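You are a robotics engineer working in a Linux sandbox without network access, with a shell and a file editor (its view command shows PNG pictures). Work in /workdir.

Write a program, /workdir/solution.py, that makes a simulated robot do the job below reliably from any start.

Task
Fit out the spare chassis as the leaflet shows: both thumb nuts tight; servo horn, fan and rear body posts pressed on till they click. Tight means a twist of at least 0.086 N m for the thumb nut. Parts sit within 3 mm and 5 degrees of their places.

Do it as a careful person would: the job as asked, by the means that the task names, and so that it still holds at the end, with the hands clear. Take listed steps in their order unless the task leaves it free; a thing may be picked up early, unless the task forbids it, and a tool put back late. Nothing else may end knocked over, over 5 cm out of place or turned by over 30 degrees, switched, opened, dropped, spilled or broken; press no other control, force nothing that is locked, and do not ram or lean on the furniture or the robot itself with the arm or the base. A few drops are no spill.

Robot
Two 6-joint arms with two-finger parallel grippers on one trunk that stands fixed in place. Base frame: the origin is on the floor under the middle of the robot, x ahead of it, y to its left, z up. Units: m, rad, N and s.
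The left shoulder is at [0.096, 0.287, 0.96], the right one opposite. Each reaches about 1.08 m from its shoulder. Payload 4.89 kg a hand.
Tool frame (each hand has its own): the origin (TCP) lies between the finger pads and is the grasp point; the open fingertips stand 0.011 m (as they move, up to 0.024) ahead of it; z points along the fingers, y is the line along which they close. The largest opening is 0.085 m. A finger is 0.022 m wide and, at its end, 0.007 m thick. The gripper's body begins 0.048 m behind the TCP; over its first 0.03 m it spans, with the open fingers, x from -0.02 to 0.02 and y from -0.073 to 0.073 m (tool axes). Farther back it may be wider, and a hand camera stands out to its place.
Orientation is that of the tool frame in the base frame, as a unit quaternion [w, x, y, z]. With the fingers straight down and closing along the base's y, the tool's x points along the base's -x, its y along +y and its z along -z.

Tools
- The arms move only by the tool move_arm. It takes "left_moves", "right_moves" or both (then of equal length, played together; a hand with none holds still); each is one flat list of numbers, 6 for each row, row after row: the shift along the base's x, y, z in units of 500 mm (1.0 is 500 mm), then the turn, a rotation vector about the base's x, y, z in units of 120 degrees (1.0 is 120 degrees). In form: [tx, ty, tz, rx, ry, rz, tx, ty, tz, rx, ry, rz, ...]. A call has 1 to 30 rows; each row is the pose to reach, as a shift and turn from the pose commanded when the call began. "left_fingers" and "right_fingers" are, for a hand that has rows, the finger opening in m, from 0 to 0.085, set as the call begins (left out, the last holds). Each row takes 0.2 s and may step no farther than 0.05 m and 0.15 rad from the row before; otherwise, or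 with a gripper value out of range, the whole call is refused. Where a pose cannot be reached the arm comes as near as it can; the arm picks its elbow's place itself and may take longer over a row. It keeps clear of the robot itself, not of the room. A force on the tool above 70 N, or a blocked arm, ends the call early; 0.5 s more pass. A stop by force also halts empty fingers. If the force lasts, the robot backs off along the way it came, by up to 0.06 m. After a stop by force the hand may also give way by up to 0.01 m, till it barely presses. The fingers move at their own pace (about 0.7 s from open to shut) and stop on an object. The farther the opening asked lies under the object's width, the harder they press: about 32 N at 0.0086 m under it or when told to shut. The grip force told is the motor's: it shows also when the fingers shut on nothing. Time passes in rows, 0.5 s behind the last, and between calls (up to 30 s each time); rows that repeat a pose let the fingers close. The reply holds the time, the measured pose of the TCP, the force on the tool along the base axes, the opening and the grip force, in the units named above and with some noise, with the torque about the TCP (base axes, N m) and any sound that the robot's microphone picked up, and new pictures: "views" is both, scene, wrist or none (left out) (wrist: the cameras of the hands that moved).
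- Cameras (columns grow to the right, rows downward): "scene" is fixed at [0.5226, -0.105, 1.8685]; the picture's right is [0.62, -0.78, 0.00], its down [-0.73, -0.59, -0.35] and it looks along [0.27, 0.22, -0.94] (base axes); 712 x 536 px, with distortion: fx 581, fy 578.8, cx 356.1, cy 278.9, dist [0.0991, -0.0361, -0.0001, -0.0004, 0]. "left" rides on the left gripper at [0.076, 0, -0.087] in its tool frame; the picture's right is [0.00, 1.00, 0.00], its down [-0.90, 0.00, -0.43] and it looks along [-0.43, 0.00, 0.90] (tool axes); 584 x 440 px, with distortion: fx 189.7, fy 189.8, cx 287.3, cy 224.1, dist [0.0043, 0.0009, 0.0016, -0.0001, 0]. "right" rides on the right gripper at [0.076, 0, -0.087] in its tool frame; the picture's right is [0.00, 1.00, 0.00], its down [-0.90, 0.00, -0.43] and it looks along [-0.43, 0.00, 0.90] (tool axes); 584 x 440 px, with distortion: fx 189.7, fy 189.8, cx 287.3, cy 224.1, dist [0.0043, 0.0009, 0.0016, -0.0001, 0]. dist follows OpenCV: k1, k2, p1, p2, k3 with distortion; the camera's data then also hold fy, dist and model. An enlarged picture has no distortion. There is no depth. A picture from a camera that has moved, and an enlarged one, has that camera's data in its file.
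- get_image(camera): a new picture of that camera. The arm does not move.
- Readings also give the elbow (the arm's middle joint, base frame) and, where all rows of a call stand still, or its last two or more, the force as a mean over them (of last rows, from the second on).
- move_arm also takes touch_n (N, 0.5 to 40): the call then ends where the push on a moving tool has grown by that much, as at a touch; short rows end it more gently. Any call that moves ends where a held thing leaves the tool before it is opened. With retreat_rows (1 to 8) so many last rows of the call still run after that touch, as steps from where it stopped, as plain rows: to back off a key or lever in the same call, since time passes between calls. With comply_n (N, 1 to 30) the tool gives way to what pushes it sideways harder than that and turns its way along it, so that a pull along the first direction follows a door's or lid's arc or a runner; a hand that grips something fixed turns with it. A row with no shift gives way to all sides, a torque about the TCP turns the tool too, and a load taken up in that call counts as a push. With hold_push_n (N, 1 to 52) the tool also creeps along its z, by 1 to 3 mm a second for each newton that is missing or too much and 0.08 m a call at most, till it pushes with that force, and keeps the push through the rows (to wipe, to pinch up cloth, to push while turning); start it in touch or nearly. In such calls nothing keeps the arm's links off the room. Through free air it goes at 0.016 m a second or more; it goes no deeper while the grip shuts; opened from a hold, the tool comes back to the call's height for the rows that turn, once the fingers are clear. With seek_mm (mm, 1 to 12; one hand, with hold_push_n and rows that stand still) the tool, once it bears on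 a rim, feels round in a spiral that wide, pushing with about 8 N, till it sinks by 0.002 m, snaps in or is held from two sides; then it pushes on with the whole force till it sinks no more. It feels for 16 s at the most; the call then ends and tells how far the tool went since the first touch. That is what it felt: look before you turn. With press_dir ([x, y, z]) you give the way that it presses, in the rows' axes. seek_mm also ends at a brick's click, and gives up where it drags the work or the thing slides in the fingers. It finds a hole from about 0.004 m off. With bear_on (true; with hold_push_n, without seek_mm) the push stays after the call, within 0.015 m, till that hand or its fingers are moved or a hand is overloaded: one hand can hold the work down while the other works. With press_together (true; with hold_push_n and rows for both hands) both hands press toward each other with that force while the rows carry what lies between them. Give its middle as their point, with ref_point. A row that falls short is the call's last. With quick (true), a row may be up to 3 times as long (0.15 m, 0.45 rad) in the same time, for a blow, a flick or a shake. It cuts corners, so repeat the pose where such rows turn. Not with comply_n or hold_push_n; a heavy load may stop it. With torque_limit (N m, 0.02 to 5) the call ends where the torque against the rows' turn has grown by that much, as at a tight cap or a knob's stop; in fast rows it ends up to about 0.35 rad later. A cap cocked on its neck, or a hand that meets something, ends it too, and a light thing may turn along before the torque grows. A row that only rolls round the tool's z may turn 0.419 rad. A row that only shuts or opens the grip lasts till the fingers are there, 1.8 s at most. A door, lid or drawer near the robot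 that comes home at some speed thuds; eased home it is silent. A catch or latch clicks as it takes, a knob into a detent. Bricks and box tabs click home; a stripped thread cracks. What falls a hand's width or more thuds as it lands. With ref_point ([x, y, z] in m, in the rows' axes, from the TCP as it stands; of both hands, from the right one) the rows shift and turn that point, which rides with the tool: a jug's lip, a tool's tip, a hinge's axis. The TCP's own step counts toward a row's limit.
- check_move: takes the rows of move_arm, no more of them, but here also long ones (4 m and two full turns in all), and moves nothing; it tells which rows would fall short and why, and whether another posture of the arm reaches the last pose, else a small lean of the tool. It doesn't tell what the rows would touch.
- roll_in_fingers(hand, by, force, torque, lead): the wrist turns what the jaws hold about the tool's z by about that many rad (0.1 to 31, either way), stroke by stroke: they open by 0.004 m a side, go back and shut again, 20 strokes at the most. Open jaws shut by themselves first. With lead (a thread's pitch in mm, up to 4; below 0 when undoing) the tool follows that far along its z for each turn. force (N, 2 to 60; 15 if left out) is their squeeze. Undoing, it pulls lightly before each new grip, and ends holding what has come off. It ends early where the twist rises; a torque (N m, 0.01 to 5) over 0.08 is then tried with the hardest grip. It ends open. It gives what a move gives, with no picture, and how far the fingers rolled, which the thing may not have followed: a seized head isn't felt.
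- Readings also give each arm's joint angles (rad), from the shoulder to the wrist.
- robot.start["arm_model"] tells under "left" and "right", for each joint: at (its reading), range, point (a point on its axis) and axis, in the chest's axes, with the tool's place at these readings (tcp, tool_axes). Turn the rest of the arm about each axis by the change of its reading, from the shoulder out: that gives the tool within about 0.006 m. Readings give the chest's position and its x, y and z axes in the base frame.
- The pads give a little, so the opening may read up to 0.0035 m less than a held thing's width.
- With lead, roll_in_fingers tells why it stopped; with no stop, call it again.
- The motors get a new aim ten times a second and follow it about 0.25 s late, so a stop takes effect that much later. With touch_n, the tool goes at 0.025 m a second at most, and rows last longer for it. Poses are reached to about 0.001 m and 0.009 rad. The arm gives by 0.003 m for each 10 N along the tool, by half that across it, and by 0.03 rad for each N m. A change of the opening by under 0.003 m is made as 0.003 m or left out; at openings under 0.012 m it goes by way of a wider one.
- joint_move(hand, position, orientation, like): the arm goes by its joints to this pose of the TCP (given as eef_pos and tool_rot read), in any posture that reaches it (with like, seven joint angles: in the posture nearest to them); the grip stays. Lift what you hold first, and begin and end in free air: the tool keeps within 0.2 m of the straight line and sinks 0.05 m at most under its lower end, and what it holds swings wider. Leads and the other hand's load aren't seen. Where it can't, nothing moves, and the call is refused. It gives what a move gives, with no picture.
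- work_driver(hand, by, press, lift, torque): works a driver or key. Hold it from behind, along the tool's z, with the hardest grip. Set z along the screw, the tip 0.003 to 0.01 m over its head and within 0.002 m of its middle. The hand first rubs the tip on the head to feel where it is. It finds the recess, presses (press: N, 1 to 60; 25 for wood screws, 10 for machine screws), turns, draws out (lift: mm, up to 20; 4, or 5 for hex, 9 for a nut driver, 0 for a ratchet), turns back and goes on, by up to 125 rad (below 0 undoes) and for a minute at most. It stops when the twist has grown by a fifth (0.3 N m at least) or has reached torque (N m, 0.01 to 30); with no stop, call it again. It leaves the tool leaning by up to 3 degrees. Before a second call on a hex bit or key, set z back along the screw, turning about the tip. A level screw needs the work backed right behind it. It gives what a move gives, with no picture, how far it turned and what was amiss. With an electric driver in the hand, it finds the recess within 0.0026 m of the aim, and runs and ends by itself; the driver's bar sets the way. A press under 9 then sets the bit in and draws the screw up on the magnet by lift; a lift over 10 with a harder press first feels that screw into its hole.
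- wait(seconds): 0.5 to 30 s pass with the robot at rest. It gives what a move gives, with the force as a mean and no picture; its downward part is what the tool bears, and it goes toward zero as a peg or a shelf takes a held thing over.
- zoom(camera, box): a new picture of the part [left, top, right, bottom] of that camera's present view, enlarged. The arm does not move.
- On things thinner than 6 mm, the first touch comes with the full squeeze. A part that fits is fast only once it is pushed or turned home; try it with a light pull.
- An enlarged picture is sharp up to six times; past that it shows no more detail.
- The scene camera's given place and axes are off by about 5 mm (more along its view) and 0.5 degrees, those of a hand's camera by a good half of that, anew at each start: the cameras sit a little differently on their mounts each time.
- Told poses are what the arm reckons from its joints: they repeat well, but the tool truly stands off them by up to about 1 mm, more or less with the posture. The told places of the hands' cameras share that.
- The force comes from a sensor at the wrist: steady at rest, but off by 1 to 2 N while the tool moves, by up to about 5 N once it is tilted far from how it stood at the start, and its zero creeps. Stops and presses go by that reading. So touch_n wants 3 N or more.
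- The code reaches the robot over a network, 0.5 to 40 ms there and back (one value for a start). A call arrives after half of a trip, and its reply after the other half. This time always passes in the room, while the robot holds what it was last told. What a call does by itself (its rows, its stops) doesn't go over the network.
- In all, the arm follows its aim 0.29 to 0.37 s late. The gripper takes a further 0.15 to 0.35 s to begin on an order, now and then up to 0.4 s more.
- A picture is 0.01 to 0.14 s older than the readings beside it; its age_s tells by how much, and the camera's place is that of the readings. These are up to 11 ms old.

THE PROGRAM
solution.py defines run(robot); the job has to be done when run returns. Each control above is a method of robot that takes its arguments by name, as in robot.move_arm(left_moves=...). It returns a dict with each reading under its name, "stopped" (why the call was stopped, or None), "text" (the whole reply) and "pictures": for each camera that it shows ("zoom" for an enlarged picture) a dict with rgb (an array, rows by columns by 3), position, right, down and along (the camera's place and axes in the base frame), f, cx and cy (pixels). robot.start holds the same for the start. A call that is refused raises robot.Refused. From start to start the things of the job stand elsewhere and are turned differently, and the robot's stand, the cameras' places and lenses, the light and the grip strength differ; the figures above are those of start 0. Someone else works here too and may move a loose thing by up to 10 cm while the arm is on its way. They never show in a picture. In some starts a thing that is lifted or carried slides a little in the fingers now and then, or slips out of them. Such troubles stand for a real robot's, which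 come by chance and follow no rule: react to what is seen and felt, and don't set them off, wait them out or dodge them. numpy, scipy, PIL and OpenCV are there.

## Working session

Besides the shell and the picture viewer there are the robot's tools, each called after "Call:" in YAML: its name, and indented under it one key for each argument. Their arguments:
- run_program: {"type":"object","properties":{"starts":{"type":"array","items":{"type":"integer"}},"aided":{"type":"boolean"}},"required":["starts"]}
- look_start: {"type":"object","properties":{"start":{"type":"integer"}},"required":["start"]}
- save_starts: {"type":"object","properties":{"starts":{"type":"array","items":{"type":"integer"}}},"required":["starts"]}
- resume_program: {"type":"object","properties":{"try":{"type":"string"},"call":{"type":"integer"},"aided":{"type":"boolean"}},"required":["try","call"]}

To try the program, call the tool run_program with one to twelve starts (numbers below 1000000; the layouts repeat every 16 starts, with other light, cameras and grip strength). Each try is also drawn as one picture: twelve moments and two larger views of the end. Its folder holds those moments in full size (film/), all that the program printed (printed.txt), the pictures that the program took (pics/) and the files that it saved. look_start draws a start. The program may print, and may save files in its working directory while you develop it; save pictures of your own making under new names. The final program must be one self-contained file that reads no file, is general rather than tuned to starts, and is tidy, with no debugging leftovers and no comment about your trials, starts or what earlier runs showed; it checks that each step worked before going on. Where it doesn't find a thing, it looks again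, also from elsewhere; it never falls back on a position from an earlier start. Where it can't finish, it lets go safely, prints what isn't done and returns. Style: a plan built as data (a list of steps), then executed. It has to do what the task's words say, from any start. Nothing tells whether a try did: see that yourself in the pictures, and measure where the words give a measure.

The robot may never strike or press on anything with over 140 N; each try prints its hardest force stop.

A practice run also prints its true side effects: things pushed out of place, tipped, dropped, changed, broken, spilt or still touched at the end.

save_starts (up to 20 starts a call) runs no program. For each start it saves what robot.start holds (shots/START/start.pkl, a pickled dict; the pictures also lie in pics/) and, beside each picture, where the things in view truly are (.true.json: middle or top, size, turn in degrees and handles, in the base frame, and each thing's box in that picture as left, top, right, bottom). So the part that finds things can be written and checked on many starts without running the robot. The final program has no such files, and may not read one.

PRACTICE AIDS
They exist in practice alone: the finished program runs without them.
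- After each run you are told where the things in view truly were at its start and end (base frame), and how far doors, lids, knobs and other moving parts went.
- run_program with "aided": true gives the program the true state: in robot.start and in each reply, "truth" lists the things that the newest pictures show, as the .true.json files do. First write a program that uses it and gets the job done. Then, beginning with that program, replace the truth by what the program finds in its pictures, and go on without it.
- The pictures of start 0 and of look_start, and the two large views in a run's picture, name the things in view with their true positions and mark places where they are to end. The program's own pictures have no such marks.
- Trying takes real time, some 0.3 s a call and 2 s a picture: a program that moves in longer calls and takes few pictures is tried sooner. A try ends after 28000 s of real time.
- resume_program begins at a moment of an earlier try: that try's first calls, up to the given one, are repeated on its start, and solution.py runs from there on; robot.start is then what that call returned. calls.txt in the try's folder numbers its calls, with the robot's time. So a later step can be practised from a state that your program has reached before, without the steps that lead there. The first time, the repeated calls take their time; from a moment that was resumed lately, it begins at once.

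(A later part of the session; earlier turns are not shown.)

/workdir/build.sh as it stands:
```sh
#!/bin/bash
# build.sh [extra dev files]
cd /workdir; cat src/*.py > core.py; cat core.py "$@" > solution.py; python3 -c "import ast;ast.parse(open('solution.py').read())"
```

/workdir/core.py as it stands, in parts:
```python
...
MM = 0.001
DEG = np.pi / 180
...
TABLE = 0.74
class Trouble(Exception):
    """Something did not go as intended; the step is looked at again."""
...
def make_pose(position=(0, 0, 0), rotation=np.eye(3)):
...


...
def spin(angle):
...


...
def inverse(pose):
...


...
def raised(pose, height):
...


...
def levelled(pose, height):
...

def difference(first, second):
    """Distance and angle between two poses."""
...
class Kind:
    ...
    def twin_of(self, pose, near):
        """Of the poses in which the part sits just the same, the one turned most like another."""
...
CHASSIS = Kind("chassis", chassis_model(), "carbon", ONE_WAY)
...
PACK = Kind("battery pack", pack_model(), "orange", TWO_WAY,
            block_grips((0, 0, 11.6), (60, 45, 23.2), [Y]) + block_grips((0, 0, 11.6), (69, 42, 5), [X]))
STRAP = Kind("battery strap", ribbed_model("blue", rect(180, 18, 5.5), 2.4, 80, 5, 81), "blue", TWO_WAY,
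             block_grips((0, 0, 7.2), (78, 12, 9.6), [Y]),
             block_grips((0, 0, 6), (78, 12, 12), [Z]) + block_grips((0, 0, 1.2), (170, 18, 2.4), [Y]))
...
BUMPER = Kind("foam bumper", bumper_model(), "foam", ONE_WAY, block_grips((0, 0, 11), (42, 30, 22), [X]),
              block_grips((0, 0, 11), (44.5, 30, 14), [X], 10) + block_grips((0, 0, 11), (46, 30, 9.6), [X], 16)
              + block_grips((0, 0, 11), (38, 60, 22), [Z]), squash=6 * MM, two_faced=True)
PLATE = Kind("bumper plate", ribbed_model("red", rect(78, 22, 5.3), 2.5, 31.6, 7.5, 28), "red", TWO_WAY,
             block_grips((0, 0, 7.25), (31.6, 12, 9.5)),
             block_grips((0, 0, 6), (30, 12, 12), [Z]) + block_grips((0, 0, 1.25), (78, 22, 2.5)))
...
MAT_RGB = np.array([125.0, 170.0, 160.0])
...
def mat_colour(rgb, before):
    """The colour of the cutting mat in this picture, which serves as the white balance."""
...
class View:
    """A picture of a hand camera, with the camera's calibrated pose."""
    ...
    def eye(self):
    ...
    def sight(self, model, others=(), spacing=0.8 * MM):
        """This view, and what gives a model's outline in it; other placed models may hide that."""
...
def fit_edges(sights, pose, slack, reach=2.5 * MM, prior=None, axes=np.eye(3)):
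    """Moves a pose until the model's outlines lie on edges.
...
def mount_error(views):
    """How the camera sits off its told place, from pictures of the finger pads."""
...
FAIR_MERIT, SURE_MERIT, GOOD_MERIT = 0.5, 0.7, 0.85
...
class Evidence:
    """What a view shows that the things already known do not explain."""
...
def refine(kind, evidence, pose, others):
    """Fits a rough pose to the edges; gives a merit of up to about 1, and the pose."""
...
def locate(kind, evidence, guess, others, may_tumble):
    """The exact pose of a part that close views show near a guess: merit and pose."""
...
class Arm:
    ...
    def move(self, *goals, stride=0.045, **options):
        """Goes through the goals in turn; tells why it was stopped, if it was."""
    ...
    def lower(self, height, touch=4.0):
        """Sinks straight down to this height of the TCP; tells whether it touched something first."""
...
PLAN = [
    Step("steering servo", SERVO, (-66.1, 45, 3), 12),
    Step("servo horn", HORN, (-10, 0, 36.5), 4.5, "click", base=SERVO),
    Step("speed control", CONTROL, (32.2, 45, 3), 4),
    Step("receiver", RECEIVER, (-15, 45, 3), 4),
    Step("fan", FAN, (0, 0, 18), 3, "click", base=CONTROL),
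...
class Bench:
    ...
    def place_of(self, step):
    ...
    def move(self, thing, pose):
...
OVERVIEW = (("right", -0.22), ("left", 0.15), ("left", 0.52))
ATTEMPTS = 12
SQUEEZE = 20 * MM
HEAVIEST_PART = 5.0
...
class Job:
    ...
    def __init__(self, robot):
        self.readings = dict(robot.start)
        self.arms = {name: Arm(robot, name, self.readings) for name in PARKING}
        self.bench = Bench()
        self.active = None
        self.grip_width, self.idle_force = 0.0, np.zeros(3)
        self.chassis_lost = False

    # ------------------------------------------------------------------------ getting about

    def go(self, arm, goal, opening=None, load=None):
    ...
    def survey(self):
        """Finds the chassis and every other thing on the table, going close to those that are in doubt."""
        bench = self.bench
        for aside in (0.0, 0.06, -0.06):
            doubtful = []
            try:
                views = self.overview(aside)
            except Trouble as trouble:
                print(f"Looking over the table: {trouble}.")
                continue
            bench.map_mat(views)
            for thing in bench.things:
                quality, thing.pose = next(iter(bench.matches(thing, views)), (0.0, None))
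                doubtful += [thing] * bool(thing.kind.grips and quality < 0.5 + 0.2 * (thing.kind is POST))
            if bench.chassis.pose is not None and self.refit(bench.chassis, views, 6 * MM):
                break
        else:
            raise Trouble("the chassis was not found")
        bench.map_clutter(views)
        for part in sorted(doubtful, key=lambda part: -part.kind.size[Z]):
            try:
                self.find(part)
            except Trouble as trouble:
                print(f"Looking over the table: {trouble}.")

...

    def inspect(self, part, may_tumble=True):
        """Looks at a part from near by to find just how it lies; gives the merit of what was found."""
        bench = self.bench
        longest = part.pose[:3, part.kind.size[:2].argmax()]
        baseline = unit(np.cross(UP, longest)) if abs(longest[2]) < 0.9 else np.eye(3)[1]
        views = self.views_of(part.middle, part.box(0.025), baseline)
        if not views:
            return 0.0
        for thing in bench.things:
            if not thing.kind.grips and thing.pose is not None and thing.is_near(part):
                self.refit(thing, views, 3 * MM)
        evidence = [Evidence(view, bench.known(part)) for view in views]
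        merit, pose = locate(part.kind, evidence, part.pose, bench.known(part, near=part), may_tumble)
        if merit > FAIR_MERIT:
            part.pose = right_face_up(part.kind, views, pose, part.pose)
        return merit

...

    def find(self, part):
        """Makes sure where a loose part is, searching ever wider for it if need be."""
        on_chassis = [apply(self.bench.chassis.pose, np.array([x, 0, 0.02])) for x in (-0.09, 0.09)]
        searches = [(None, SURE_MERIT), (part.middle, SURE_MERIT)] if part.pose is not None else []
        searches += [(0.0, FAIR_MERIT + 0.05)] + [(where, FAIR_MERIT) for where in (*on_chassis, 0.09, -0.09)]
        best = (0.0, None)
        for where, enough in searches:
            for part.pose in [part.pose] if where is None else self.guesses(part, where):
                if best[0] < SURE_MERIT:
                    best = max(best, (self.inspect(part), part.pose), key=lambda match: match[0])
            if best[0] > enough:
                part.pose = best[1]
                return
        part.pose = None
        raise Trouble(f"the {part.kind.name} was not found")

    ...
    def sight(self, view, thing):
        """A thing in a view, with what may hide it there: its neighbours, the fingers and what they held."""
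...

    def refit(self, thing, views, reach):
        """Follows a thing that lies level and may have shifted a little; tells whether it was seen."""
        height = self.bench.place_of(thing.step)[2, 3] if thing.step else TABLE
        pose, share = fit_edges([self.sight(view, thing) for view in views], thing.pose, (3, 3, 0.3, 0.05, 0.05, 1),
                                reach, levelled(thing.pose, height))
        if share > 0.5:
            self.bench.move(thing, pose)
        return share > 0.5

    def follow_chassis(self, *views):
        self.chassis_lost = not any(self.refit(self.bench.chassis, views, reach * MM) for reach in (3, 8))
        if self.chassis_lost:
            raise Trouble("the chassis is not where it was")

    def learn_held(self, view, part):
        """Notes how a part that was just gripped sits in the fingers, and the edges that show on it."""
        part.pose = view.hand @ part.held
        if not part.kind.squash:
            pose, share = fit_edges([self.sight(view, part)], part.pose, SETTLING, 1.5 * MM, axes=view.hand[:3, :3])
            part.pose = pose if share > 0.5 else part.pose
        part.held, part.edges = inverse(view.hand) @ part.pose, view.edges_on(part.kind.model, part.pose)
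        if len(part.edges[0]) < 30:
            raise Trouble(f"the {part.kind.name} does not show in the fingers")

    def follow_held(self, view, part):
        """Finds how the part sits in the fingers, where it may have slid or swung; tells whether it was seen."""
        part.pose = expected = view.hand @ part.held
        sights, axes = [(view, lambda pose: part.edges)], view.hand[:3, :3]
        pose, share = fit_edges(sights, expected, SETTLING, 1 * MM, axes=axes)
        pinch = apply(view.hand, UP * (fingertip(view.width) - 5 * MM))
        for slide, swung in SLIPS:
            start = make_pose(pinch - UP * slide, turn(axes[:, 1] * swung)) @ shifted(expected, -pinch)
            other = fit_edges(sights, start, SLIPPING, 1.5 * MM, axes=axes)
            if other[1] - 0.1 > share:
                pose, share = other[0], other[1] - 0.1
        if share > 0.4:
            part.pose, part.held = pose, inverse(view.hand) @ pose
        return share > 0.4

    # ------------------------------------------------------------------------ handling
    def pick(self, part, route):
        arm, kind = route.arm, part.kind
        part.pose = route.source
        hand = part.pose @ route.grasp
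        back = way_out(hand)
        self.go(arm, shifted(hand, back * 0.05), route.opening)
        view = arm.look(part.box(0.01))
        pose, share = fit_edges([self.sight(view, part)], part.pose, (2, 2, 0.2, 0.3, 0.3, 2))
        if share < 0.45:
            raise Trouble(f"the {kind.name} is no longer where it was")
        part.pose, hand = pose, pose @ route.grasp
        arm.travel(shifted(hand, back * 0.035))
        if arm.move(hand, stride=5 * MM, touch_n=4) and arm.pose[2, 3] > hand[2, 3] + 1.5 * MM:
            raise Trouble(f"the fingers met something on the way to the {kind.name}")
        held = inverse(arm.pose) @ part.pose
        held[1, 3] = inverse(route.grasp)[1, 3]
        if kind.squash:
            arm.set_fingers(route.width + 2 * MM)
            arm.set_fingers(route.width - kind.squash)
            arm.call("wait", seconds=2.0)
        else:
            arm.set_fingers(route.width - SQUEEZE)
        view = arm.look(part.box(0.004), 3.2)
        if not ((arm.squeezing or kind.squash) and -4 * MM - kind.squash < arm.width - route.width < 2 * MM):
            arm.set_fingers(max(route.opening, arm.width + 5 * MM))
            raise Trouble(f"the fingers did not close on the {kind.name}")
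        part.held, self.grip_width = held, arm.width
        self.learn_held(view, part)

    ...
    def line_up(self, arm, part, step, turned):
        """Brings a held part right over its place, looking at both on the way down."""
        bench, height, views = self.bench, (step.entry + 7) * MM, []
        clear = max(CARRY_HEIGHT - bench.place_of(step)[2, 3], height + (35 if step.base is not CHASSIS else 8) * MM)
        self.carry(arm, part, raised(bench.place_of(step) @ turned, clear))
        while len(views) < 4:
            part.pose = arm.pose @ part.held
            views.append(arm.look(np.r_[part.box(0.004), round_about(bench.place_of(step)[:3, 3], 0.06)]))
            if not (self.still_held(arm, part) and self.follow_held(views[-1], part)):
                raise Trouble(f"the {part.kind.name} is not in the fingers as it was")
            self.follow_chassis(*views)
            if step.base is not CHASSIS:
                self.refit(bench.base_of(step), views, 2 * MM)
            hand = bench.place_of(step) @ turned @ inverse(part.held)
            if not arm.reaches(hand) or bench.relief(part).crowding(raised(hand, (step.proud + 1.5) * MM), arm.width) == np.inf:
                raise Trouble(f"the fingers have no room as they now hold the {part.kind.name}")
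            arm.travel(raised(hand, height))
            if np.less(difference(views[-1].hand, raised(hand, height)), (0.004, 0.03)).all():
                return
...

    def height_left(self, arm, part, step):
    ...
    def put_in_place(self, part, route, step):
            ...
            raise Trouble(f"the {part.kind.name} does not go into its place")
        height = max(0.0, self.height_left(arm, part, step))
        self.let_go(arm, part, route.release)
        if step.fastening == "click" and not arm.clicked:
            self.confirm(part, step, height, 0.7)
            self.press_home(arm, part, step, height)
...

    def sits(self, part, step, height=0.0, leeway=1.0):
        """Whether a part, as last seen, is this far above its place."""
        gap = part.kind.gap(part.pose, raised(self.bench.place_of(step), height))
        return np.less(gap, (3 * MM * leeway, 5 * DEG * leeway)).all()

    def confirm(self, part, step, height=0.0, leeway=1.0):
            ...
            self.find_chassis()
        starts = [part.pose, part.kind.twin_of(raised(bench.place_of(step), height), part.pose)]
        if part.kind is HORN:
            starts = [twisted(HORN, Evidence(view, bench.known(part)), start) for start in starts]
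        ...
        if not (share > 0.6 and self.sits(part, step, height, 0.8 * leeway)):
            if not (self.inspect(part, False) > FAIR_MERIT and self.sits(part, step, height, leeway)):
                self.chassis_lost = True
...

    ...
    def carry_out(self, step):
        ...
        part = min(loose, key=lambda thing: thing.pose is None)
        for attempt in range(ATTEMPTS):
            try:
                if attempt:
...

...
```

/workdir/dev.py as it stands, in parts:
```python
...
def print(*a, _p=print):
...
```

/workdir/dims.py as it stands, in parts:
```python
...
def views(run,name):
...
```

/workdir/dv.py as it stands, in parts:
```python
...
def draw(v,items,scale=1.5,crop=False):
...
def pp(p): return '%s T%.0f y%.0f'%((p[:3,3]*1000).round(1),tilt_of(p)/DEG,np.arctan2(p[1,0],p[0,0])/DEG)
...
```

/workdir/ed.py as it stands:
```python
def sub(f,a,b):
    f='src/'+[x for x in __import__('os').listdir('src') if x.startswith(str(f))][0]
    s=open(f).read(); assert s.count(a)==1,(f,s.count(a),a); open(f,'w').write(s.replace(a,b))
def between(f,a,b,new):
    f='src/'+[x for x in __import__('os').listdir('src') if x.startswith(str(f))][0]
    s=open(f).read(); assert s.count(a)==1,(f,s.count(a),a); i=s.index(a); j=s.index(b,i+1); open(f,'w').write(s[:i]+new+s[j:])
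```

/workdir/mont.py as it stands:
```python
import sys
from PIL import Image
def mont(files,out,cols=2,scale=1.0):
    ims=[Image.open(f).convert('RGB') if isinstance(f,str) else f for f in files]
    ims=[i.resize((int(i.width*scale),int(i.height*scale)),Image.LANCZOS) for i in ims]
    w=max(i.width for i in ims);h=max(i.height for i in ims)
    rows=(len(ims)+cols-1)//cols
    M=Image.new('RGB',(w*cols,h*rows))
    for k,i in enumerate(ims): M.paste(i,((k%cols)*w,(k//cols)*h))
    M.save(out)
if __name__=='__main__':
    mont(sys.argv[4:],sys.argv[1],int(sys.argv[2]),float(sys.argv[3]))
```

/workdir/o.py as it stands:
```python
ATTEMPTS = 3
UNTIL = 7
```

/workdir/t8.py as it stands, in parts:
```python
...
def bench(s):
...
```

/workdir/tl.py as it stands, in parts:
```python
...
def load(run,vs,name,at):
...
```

```bash
cd /workdir && export OMP_NUM_THREADS=1 && python - <<'E'
from ed import *
between(70,"    def refit(self, thing, views, reach):","    def learn_held(",'''    def refit(self, thing, views, reach):
        """Follows a thing that lies level and may have shifted a little; tells whether it was seen."""
        height = self.bench.place_of(thing.step)[2, 3] if thing.step else TABLE
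        pose, share = fit_edges([self.sight(view, thing) for view in views], thing.pose, (3, 3, 0.3, 0.05, 0.05, 1),
                                reach, levelled(thing.pose, height))
        seen = share > self.least_share
        if seen:
            self.bench.move(thing, pose)
        return seen

    def follow_chassis(self, view, *earlier):
        """Keeps track of the chassis in a close view; earlier views make its pose more exact."""
        self.chassis_lost = not any(self.refit(self.bench.chassis, [view], reach * MM) for reach in (3, 8))
        if self.chassis_lost:
            raise Trouble("the chassis is not where it was")
        if earlier:
            self.refit(self.bench.chassis, [view, *earlier], 3 * MM)

''')
sub(70,"self.follow_chassis(*views)","self.follow_chassis(*views[::-1])")
sub(70,"        self.chassis_lost = False\n\n    # ---","        self.chassis_lost = False\n        self.least_share = LEAST_SHARES[0]\n\n    # ---")
sub(70,"ATTEMPTS = 12\n","LEAST_SHARES = np.linspace(0.5, 0.2, 12).clip(0.35)  # how much of an outline has to show, at each attempt of a step\n")
sub(70,"        for attempt in range(ATTEMPTS):\n","        for attempt, self.least_share in enumerate(LEAST_SHARES):\n")
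sub(70,"        if share < 0.45:\n","        if share < 0.9 * self.least_share:\n")
sub(70,'''        if share > 0.4:
            part.pose, part.held = pose, inverse(view.hand) @ pose
        return share > 0.4
''','''        seen = share > 0.8 * self.least_share
        if seen:
            part.pose, part.held = pose, inverse(view.hand) @ pose
        return seen
''')
E
python - <<'E'
import glob,json
for s,lo,hi in ((97,640,800),):
  for f in sorted(glob.glob('runs/038_start%d/pics/*_zoom.json'%s)):
    n=int(f.split('/')[-1].split('_')[0])
    if lo<n<hi+200: d=json.load(open(f));print(n,d['position'],d['f'])
E
```

```text
665 [0.6898, 0.4025, 0.8829] 495.3
707 [0.6893, 0.4032, 0.8833] 497.4
736 [0.7282, 0.4393, 0.9179] 589.5
739 [0.7967, 0.5711, 0.9377] 401.1
743 [0.778, 0.6583, 0.9374] 391.5
746 [0.7825, 0.6165, 0.9147] 458.5
753 [0.7814, 0.6174, 0.8636] 387.0
758 [0.848, 0.122, 0.951] 387.0
761 [0.8477, 0.1222, 0.9432] 384.4
767 [0.8478, 0.1223, 0.9107] 486.6
771 [0.8703, 0.4819, 0.9146] 734.5
774 [0.8591, 0.5715, 0.9149] 729.8
777 [0.8829, 0.5297, 0.8944] 848.6
783 [0.882, 0.5286, 0.8444] 609.0
787 [0.6836, 0.0889, 0.9308] 504.2
790 [0.6846, 0.0885, 0.9229] 506.7
797 [0.684, 0.0882, 0.9025] 655.8
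801 [0.6985, 0.1805, 0.9589] 734.1
804 [0.7165, 0.0927, 0.9584] 589.8
808 [0.7387, -0.2204, 1.1581] 295.3
812 [0.7393, 0.1495, 1.1585] 296.0
815 [0.7398, 0.5196, 1.1592] 296.8
819 [0.6953, 0.182, 0.9571] 739.2
822 [0.718, 0.0949, 0.9568] 591.6
826 [0.6939, -0.1304, 1.1591] 314.8
830 [0.6947, 0.2404, 1.16] 317.4
833 [0.6949, 0.6092, 1.16] 317.3
837 [0.6943, -0.3114, 1.159] 315.6
841 [0.6941, 0.0602, 1.1594] 316.5
845 [0.6953, 0.4293, 1.16] 316.5
848 [0.6953, 0.1827, 0.9489] 724.5
851 [0.716, 0.0948, 0.9484] 563.1
854 [0.795, 0.0757, 0.9465] 947.6
857 [0.7869, -0.0134, 0.9463] 852.3
860 [0.7994, 0.0227, 0.9357] 1142.6
865 [0.7986, 0.0229, 0.8845] 605.7
869 [0.5738, 0.4046, 0.9527] 518.4
872 [0.5742, 0.4043, 0.9293] 532.0
881 [0.5733, 0.4038, 0.945] 714.8
886 [0.7418, 0.0778, 0.9463] 980.8
889 [0.7551, -0.0111, 0.947] 821.0
892 [0.7643, 0.0076, 0.9309] 1136.5
897 [0.7634, 0.0075, 0.8814] 609.3
901 [0.6405, 0.4188, 0.9495] 499.6
904 [0.6392, 0.419, 0.9256] 504.0
913 [0.6402, 0.4197, 0.9421] 648.0
```

```bash
cd /workdir && p=runs/038_start97/pics; python mont.py /tmp/m.png 3 0.8 $p/790_zoom.png $p/797_zoom.png $p/801_zoom.png $p/804_zoom.png $p/848_zoom.png $p/851_zoom.png
```

```text
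(no output)
```

View /tmp/m.png

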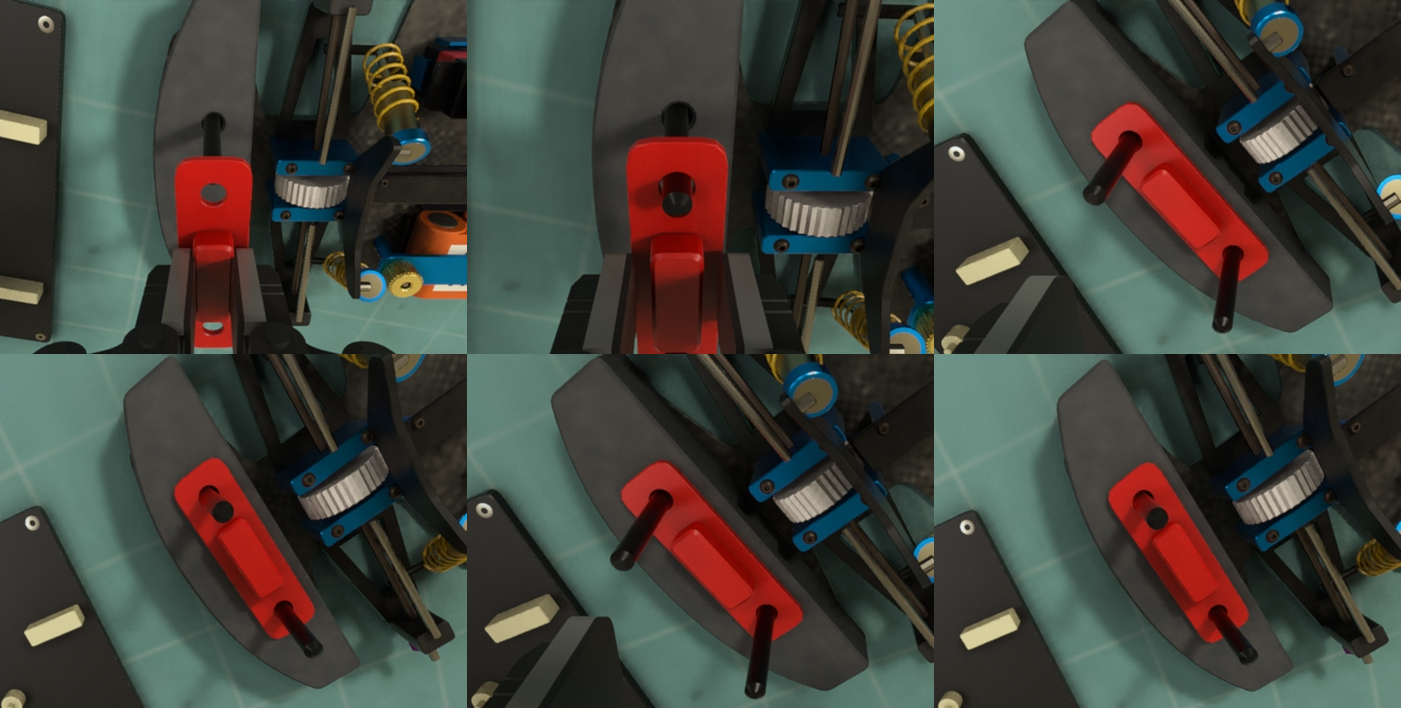

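```bash
cd /workdir && export OMP_NUM_THREADS=1 && ./build.sh && cat >> dv.py <<'E'
class Clean:
    """views of a clean run, from its pics"""
    def __init__(s,run):
        s.dir='runs/%s/pics/'%run;s.nums=sorted(int(f.split('/')[-1].split('_')[0]) for f in glob.glob(s.dir+'*_zoom.json'))
        s.arms={n:type('A',(),dict(mount_error=np.eye(4),width=.085,mat_rgb=MAT_RGB/2))() for n in ('right','left')}
        for n,k in (('right',0),('left',3)):
            s.arms[n].mat_rgb=mat_colour(np.array(Image.open(s.dir+'%03d_zoom.png'%s.nums[k+2]).convert('RGB')),MAT_RGB/2)
            e,share=mount_error([s.view(s.nums[k+i],n,w) for i,w in enumerate((.06,.025))]);s.arms[n].mount_error=e;print(n,share)
    def view(s,n,arm,width=.085):
        d=json.load(open(s.dir+'%03d_zoom.json'%n));d['rgb']=np.array(Image.open(s.dir+'%03d_zoom.png'%n).convert('RGB'));s.arms[arm].width=width
        return View(d,s.arms[arm])
def chassis_at(x,y,yaw): return make_pose(np.array([x,y,TABLE])+spin(yaw*DEG)@[.016,0,0],spin(yaw*DEG))
E
python - <<'E'
from dv import *
c=Clean('038_start97');C=chassis_at(.734,.263,103)
for pair in ((801,804),(819,822),(848,851)):
    vs=[c.view(n,'left') for n in pair]
    C,s=fit_edges([v.sight(CHASSIS.model,[v.fingers]) for v in vs],C,(3,3,.3,.05,.05,1),3*MM,levelled(C,TABLE));print(pp(C),s)
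    known=[(CHASSIS.model,C),(BUMPER.model,C@PLAN[10].place)];P=C@PLAN[11].place
    ev=[Evidence(v,known) for v in vs]
    for h in (0,.008,.02,.035):
        m,p=locate(PLATE,ev,raised(P,h),known,True);print(pair,h,round(m,2),pp(inverse(P)@p))
E
```

```text
right 0.9978902953586498
left 0.9628055260361318
[732.2 278.7 740. ] T0 y103 0.6062756817332835
(801, 804) 0 0.73 [ 0.4 -0.5  1. ] T0 y-180
(801, 804) 0.008 0.73 [ 0.4 -0.5  1. ] T0 y-180
(801, 804) 0.02 0.73 [ 0.   0.3 -1.2] T7 y-179
(801, 804) 0.035 0.73 [ 0.   0.3 -1.2] T7 y-179
[732.1 278.7 740.1] T0 y103 0.6094630116410064
(819, 822) 0 0.77 [ 0.3 -0.5  3. ] T179 y180
(819, 822) 0.008 0.73 [ 0.1  0.3 -1.3] T6 y1
(819, 822) 0.02 0.77 [ 0.3 -0.5  3. ] T179 y180
(819, 822) 0.035 0.73 [ 0.1  0.3 -1.3] T7 y-179
[732.  278.8 740.2] T0 y103 0.6291965296114673
(848, 851) 0 0.75 [ 0.4 -0.6  1. ] T0 y0
(848, 851) 0.008 0.73 [ 0.4 -0.6  0.9] T0 y180
(848, 851) 0.02 0.74 [ 0.4 -0.6  3.3] T179 y180
(848, 851) 0.035 0.73 [ 0.4 -0.6  0.9] T0 y180
```

```bash
cd /workdir && python - <<'E'
from PIL import Image
from mont import mont
p='runs/038_start97/pics/'
mont([Image.open(p+'790_zoom.png').crop((180,170,360,440)).resize((600,900),Image.LANCZOS),Image.open(p+'797_zoom.png').crop((150,150,383,440)).resize((600,747),Image.LANCZOS)],'/tmp/m.png',2)
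E
cat runs/038_start97/pics/79[07]_zoom.json; grep -n "^7[5-6][0-9] " runs/038_start97/calls.txt | tr '\n' ';'; grep -h -A12 "^> seat .*bumper plate" runs/032_start67/log.txt | cut -c1-150
```

```text
{"position": [0.6846, 0.0885, 0.9229], "right": [-0.2359, 0.9718, 0.0016], "down": [0.8137, 0.1966, 0.5471], "along": [0.5313, 0.1303, -0.8371], "f": 506.7, "cx": 264.7, "cy": 273.9, "age_s": 0.036}{"position": [0.684, 0.0882, 0.9025], "right": [-0.2359, 0.9718, 0.0013], "down": [0.8122, 0.1965, 0.5492], "along": [0.5335, 0.1306, -0.8357], "f": 655.8, "cx": 260.2, "cy": 268.6, "age_s": 0.027}750:750 1180.5 s zoom;751:751 1186.2 s move_arm;752:752 1189.0 s move_arm;753:753 1190.0 s wait;754:754 1190.0 s zoom;755:755 1192.9 s move_arm;756:756 1196.4 s move_arm;757:757 1197.4 s wait;758:758 1197.4 s zoom;759:759 1200.2 s move_arm;760:760 1201.2 s wait;761:761 1201.2 s zoom;762:762 1209.2 s move_arm;763:763 1210.2 s wait;764:764 1210.2 s zoom;765:765 1211.9 s move_arm;766:766 1212.9 s wait;767:767 1212.9 s zoom;768:768 1236.2 s move_arm;769:769 1239.3 s move_arm;> seat  left bumper plate bumper plate False
  left 54.3
  #677 1150s move 19 touch=4.0 -> [825.  435.6 793.1] L0 F[0.2 0.1 2.7] Mz0.01 w12.0 g38  
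  left -1.0
= seat  left bumper plate bumper plate False -> True 
  #678 1152s move 2 finge=0.02 -> [824.9 435.6 792.4] L0 F[ 0.2 -0.2  1.7] Mz0.01 w20.0 g0  
  #679 1153s move 3 -> [824.3 435.6 827.1] L0 F[ 0.3 -0.2  0.2] Mz-0.02 w20.0 g0  
> confirm  bumper plate bumper plate 0 1
  view 123 zoom 4.1
  fit refit chassis share 0.74 d[-0.02 -0.04  0.09] r[0. 0. 0.] -> [821.5 261.1 740.2] T0.0 y-91.2
  confirmed bumper plate shares [0.7  0.72] off 0.4 0.8
STATE 12 call 681
> carry_out  motor side body post
```

View /tmp/m.png

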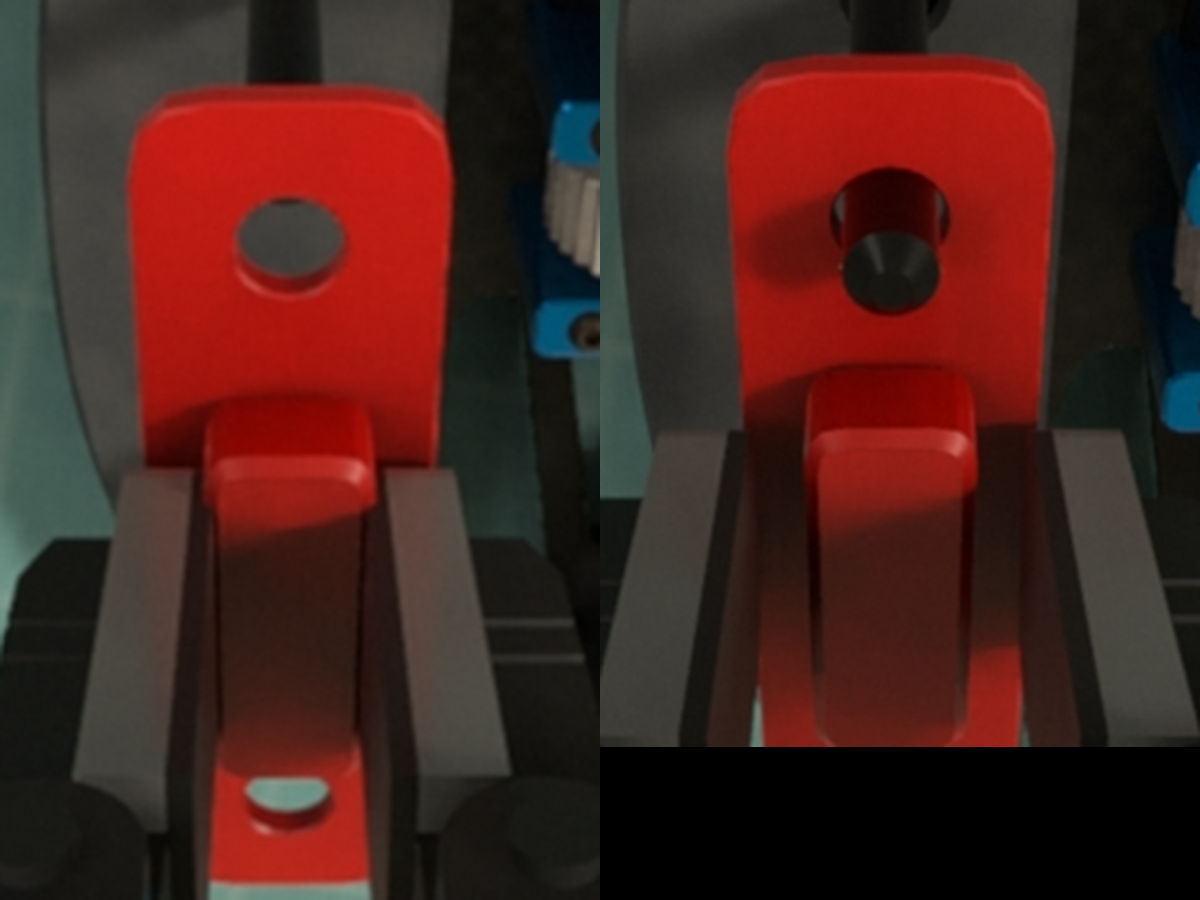

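```bash
cd /workdir && python - <<'E'
import glob,json
def lst(s,lo,hi):
  for f in sorted(glob.glob('runs/038_start%d/pics/*_zoom.json'%s),key=lambda f:int(f.split('/')[-1].split('_')[0])):
    n=int(f.split('/')[-1].split('_')[0])
    if lo<n<hi: d=json.load(open(f));print(n,[round(x*1000) for x in d['position']],round(d['f']),end='; ')
lst(104,440,640);print();lst(99,380,560)
E
grep -h "^= route .*strap.*True\|^= route .*plate.*True" runs/03[2]*/log.txt | awk '{print $3,$4,$(NF-2),$(NF-1),$NF}' | sed 's/\[.*//;s/True//' | awk '{print $2,$NF}' | sort | uniq -c; sed -n '/^def ribbed_model/,/^def /p' src/20_models.py
```

```text
446 [670, -55, 908] 786; 449 [650, -158, 938] 361; 452 [654, -249, 939] 407; 456 [631, -197, 908] 413; 461 [632, -192, 858] 356; 465 [671, -22, 940] 358; 468 [672, -22, 899] 355; 474 [672, -21, 918] 427; 477 [576, 13, 958] 543; 480 [665, 7, 958] 405; 484 [740, -219, 1160] 304; 488 [740, 150, 1160] 296; 491 [740, 519, 1159] 295; 494 [661, 88, 958] 462; 497 [571, 91, 958] 538; 502 [705, -281, 956] 1131; 505 [664, -200, 956] 1143; 508 [685, -187, 915] 1130; 513 [686, -187, 866] 609; 517 [643, 69, 935] 535; 520 [646, 69, 896] 446; 526 [645, 68, 923] 587; 530 [702, 60, 919] 688; 559 [701, 60, 883] 593; 586 [699, 60, 884] 590; 621 [640, 68, 918] 586; 624 [758, -196, 940] 1076; 627 [726, -278, 941] 1131; 632 [840, -170, 932] 1143; 637 [842, -181, 883] 606; 
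385 [700, 324, 865] 606; 389 [778, 304, 950] 572; 392 [778, 302, 879] 606; 398 [778, 302, 903] 803; 401 [806, 144, 913] 454; 404 [811, 55, 915] 348; 408 [820, 51, 894] 408; 413 [819, 52, 844] 358; 419 [810, 52, 913] 344; 422 [809, 142, 914] 450; 426 [746, 57, 905] 413; 431 [746, 57, 854] 343; 435 [778, 336, 940] 343; 438 [779, 337, 900] 343; 444 [779, 336, 918] 416; 447 [738, 106, 922] 1131; 450 [749, 17, 922] 999; 454 [791, 74, 911] 1143; 459 [790, 74, 860] 609; 463 [710, 300, 939] 538; 466 [711, 300, 899] 451; 472 [711, 301, 922] 580; 475 [802, 270, 918] 648; 505 [802, 270, 882] 554; 532 [802, 270, 883] 557;      12 plate w12/24/20
      1 strap w12/17/20
     11 strap w12/24/20
def ribbed_model(colour, outline, thickness, rib, hole, hole_x):
    return ([Solid(colour, prism(outline, 0, thickness, 0.4))]
            + [Solid("any", flat(circle(hole, hole_x * s), thickness)) for s in BOTH]
            + [Solid(colour, prism(rect(rib, 12, 2), 1.2, 12, 0.9)), Solid(colour, flat(rect(rib - 1, 11, 1.5), 12))])


def nut_model():
```

```bash
cd /workdir && p=runs/038_start104/pics; q=runs/038_start99/pics; python mont.py /tmp/m.png 3 0.8 $p/468_zoom.png $p/474_zoom.png $p/477_zoom.png $p/480_zoom.png $q/408_zoom.png $q/413_zoom.png
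```

```text
(no output)
```

View /tmp/m.png

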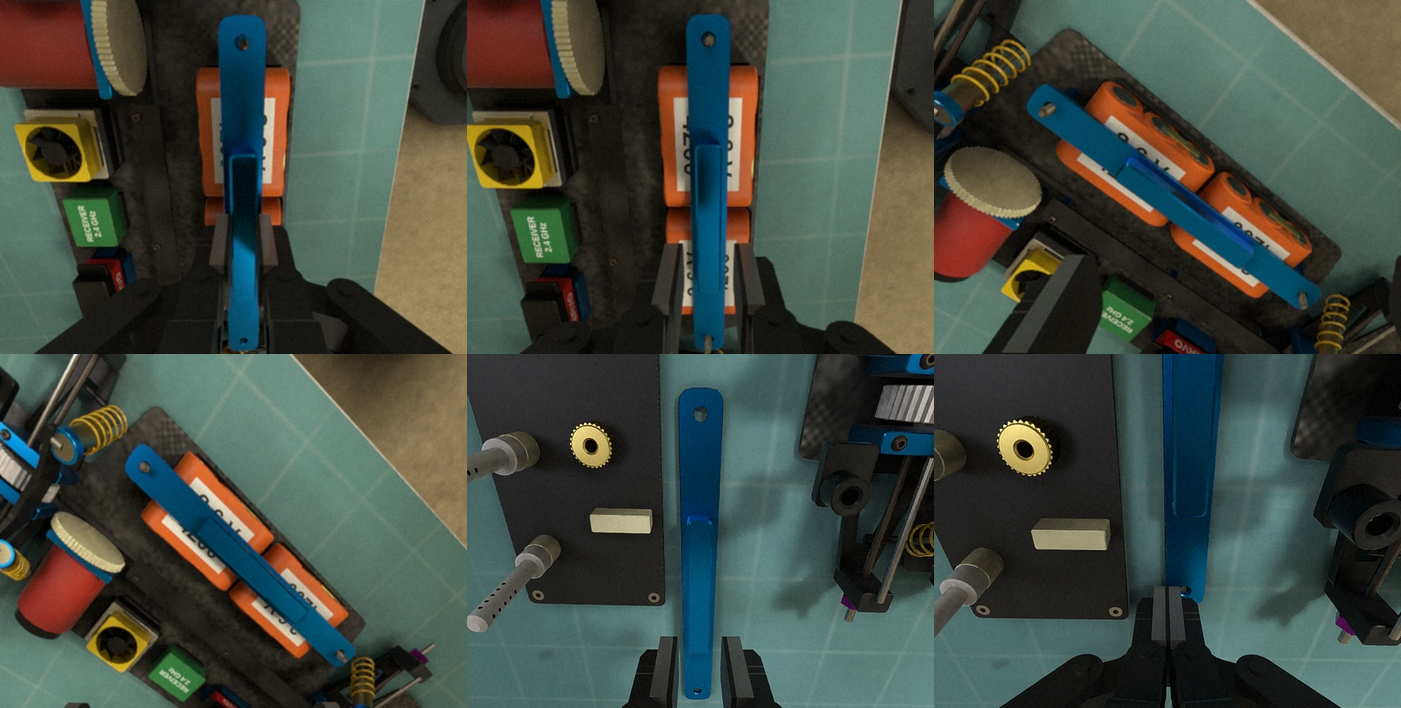

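```bash
cd /workdir && export OMP_NUM_THREADS=1 && python - <<'E'
from dv import *
c=Clean('038_start104');C=chassis_at(.722,.066,-93)
for pair in ((477,480),(494,497)):
    vs=[c.view(n,'right') for n in pair]
    packs=lambda C:[(PACK.model,C@PLAN[i].place) for i in (5,6)]
    C,s=fit_edges([v.sight(CHASSIS.model,packs(C)+[v.fingers]) for v in vs],C,(3,3,.3,.05,.05,1),4*MM,levelled(C,TABLE));print(pp(C),s)
    known=[(CHASSIS.model,C)]+packs(C);P=C@PLAN[7].place
    ev=[Evidence(v,known) for v in vs]
    m,p=refine(STRAP,ev,P,known);print('seated',round(m,2),pp(inverse(P)@p))
    for h in (0,.003):
        m,p=locate(STRAP,ev,raised(P,h),known,False);print(pair,h,round(m,2),pp(inverse(P)@p))
v=c.view(474,'right',.02)
for d in ((0,0,0),(.001,0,0),(0,.001,0),(0,-.001,0)):
  p,s=fit_edges([v.sight(STRAP.model,known+[v.fingers])],P@make_pose(d),(1.5,1.5,.3,.3,.3,3),1.5*MM);print(s,pp(inverse(P)@p))
mont([draw(v,[(STRAP.model,p)],1.5)]+[draw(w,[(STRAP.model,P)],1.5) for w in vs[:1]],'/tmp/m.png',2)
E
grep -h "confirmed battery strap" runs/0{28,29,32}*/log.txt | awk '{$1=$2=$3=$4="";print}' | tr '\n' ';'
```

```text
right 0.9617834394904459
left 0.9746300211416491
[724.7  51.  739. ] T0 y-94 0.5817572420397414
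seated 0.67 [ 0.6 -0.2 -2.2] T0 y0
(477, 480) 0 0.69 [ 0.5  0.3 -0.7] T8 y-180
(477, 480) 0.003 0.69 [ 0.7  0.1 -2.1] T2 y0
[721.8  51.6 741.1] T0 y-94 0.4098552078468006
seated 0.66 [-0.6 -1.7  1.6] T2 y-0
(494, 497) 0 0.68 [-2.2 -1.9  1.4] T0 y180
(494, 497) 0.003 0.68 [-2.3 -1.9  1.4] T0 y180
0.41150922909880566 [ 0.4  1.4 -0.1] T0 y-0
0.343042071197411 [ 0.4  1.  -0. ] T0 y-1
0.4855305466237942 [ 0.5  1.5 -0.1] T0 y0
0.29130434782608694 [ 0.3 -0.  -0. ] T0 y-0
    [0.72 0.71] off 0.2 0.1;    [0.47 0.49] off 1.1 6.7;    [0.63 0.63] off 0.4 0.4;    [0.61 0.6 ] off 0.7 0.4;    [0.69 0.64] off 0.8 0.2;    [0.68 0.7 ] off 0.4 0.3;    [0.57 0.56] off 1.9 0.5;    [0.7 0.7] off 0.9 0.5;    [0.77 0.77] off 0.7 0.3;    [0.66 0.65] off 0.6 0.5;    [0.59 0.59] off 1.8 1.6;    [0.72 0.71] off 0.5 0.3;    [0.64 0.63] off 0.3 0.3;    [0.58 0.58] off 2.1 0.2;    [0.71 0.71] off 0.3 0.3;    [0.78 0.78] off 0.7 0.4;    [0.63 0.64] off 0.3 0.5;    [0.69 0.69] off 0.6 0.3;    [0.71 0.71] off 0.2 0.1;    [0.63 0.63] off 0.3 0.2;    [0.65 0.65] off 0.8 0.3;    [0.74 0.76] off 0.5 0.4;    [0.61 0.6 ] off 0.3 0.2;    [0.77 0.74] off 1.1 0.2;    [0.72 0.71] off 0.7 0.2;    [0.55 0.58] off 1.8 1.6;    [0.66 0.66] off 0.8 0.3;    [0.75 0.75] off 0.2 0.3;    [0.57 0.57] off 0.7 2.3;    [0.6 0.6] off 0.6 2.1;    [0.69 0.69] off 0.7 0.3;    [0.63 0.63] off 0.8 0.3;    [0.56 0.55] off 2.6 1.3;    [0.53 0.53] off 1.6 2.2;    [0.68 0.67] off 0.4 0.5;
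```

View /tmp/m.png

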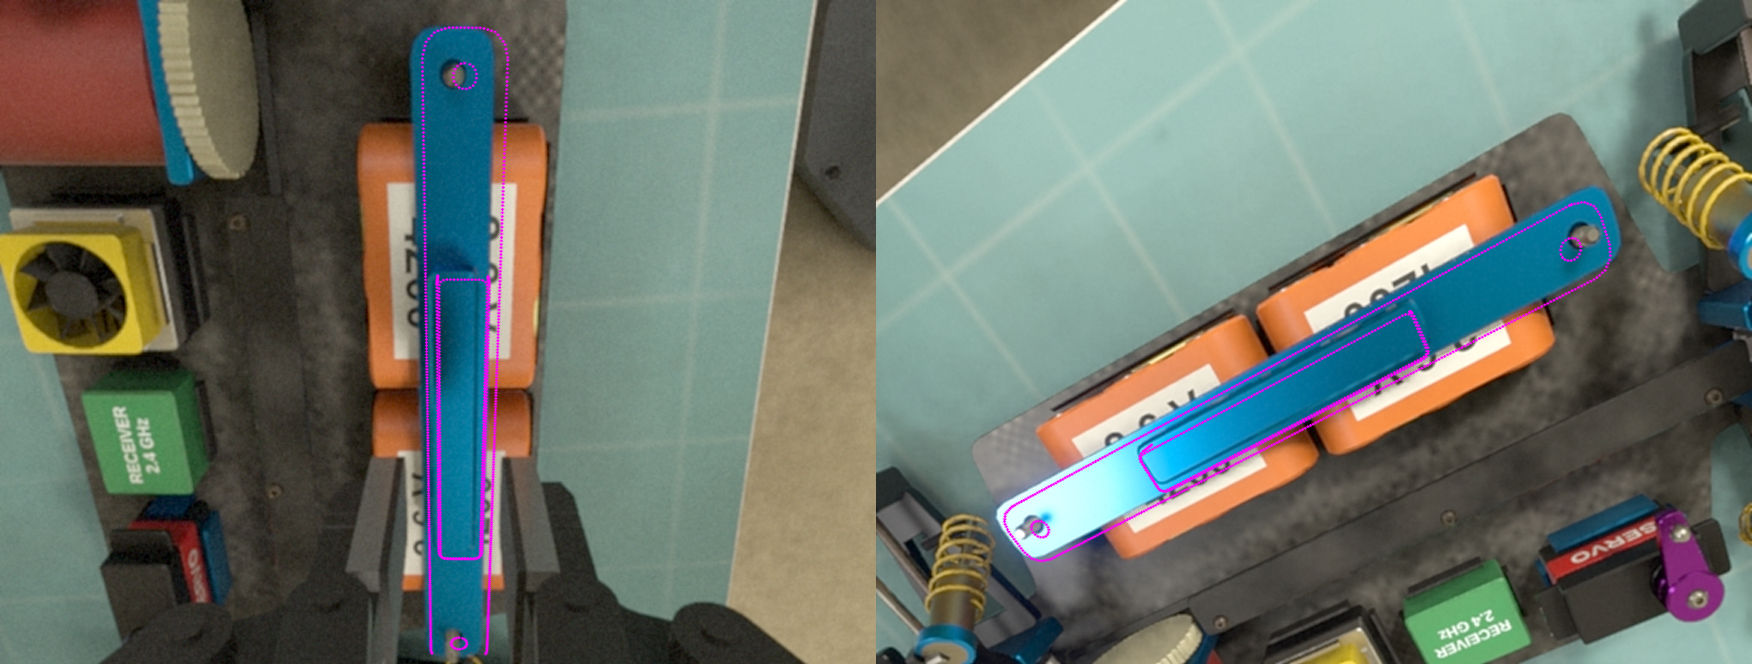

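```bash
cd /workdir && export OMP_NUM_THREADS=1 && python - <<'E'
from ed import *
sub(70,'''    def inspect(self, part, may_tumble=True):
        """Looks at a part from near by to find just how it lies; gives the merit of what was found."""
''','''    def inspect(self, part, place, may_tumble=True):
        """Looks at a part from near by to find just how it lies; gives the merit of what was found.

        Where the pictures fit its lying level in the given place about as well as any other pose, that one is taken.
        """
''')
sub(70,'''        evidence = [Evidence(view, bench.known(part)) for view in views]
        merit, pose = locate(part.kind, evidence, part.pose, bench.known(part, near=part), may_tumble)
''','''        evidence, others = [Evidence(view, bench.known(part)) for view in views], bench.known(part, near=part)
        merit, pose = locate(part.kind, evidence, part.pose, others, may_tumble)
        if place is not None and difference(pose, place)[0] < 0.01:
            seated = refine(part.kind, evidence, part.kind.twin_of(place, pose), others)
            merit, pose = seated if seated[0] > merit - 0.06 else (merit, pose)
''')
sub(70,"    def find(self, part):","    def find(self, part, place=None):")
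sub(70,"(self.inspect(part), part.pose)","(self.inspect(part, place), part.pose)")
sub(70,"            self.find(part)\n            if step.fastening","            self.find(part, self.bench.place_of(step))\n            if step.fastening")
sub(70,'''        """Whether a part, as last seen, is this far above its place."""
        gap = part.kind.gap(part.pose, raised(self.bench.place_of(step), height))
''','''        """Whether a part, as last seen, is this far above its place; it may seem a little lower."""
        place = raised(self.bench.place_of(step), height)
        gap = part.kind.gap(raised(part.pose, np.clip(place[2, 3] - part.pose[2, 3], 0, 1.5 * MM)), place)
''')
sub(70,'''        starts = [part.pose, part.kind.twin_of(raised(bench.place_of(step), height), part.pose)]
''','''        place = raised(bench.place_of(step), height)
        starts = [part.pose, part.kind.twin_of(place, part.pose)]
''')
sub(70,"self.inspect(part, False) > FAIR_MERIT","self.inspect(part, place, False) > FAIR_MERIT")
sub(70,'''        height = max(0.0, self.height_left(arm, part, step))
        self.let_go''','''        height = max(0.0, self.height_left(arm, part, step))
        if step.fastening == "rest":
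            arm.move(raised(arm.aim, 2 * MM))  # or the opening fingertips would slip down over a flat part's edges
        self.let_go''')
E
grep -n "inspect(\|\.find(" src/*.py; printf 'LEAST_SHARES = LEAST_SHARES[:8]\n' > o.py; ./build.sh dev.py o.py; python -c "import solution"
```

```text
src/70_job.py:108:                self.find(part)
src/70_job.py:125:    def inspect(self, part, place, may_tumble=True):
src/70_job.py:166:                    best = max(best, (self.inspect(part, place), part.pose), key=lambda match: match[0])
src/70_job.py:429:            if not (self.inspect(part, place, False) > FAIR_MERIT and self.sits(part, step, height, leeway)):
src/70_job.py:446:            self.find(part, self.bench.place_of(step))
```

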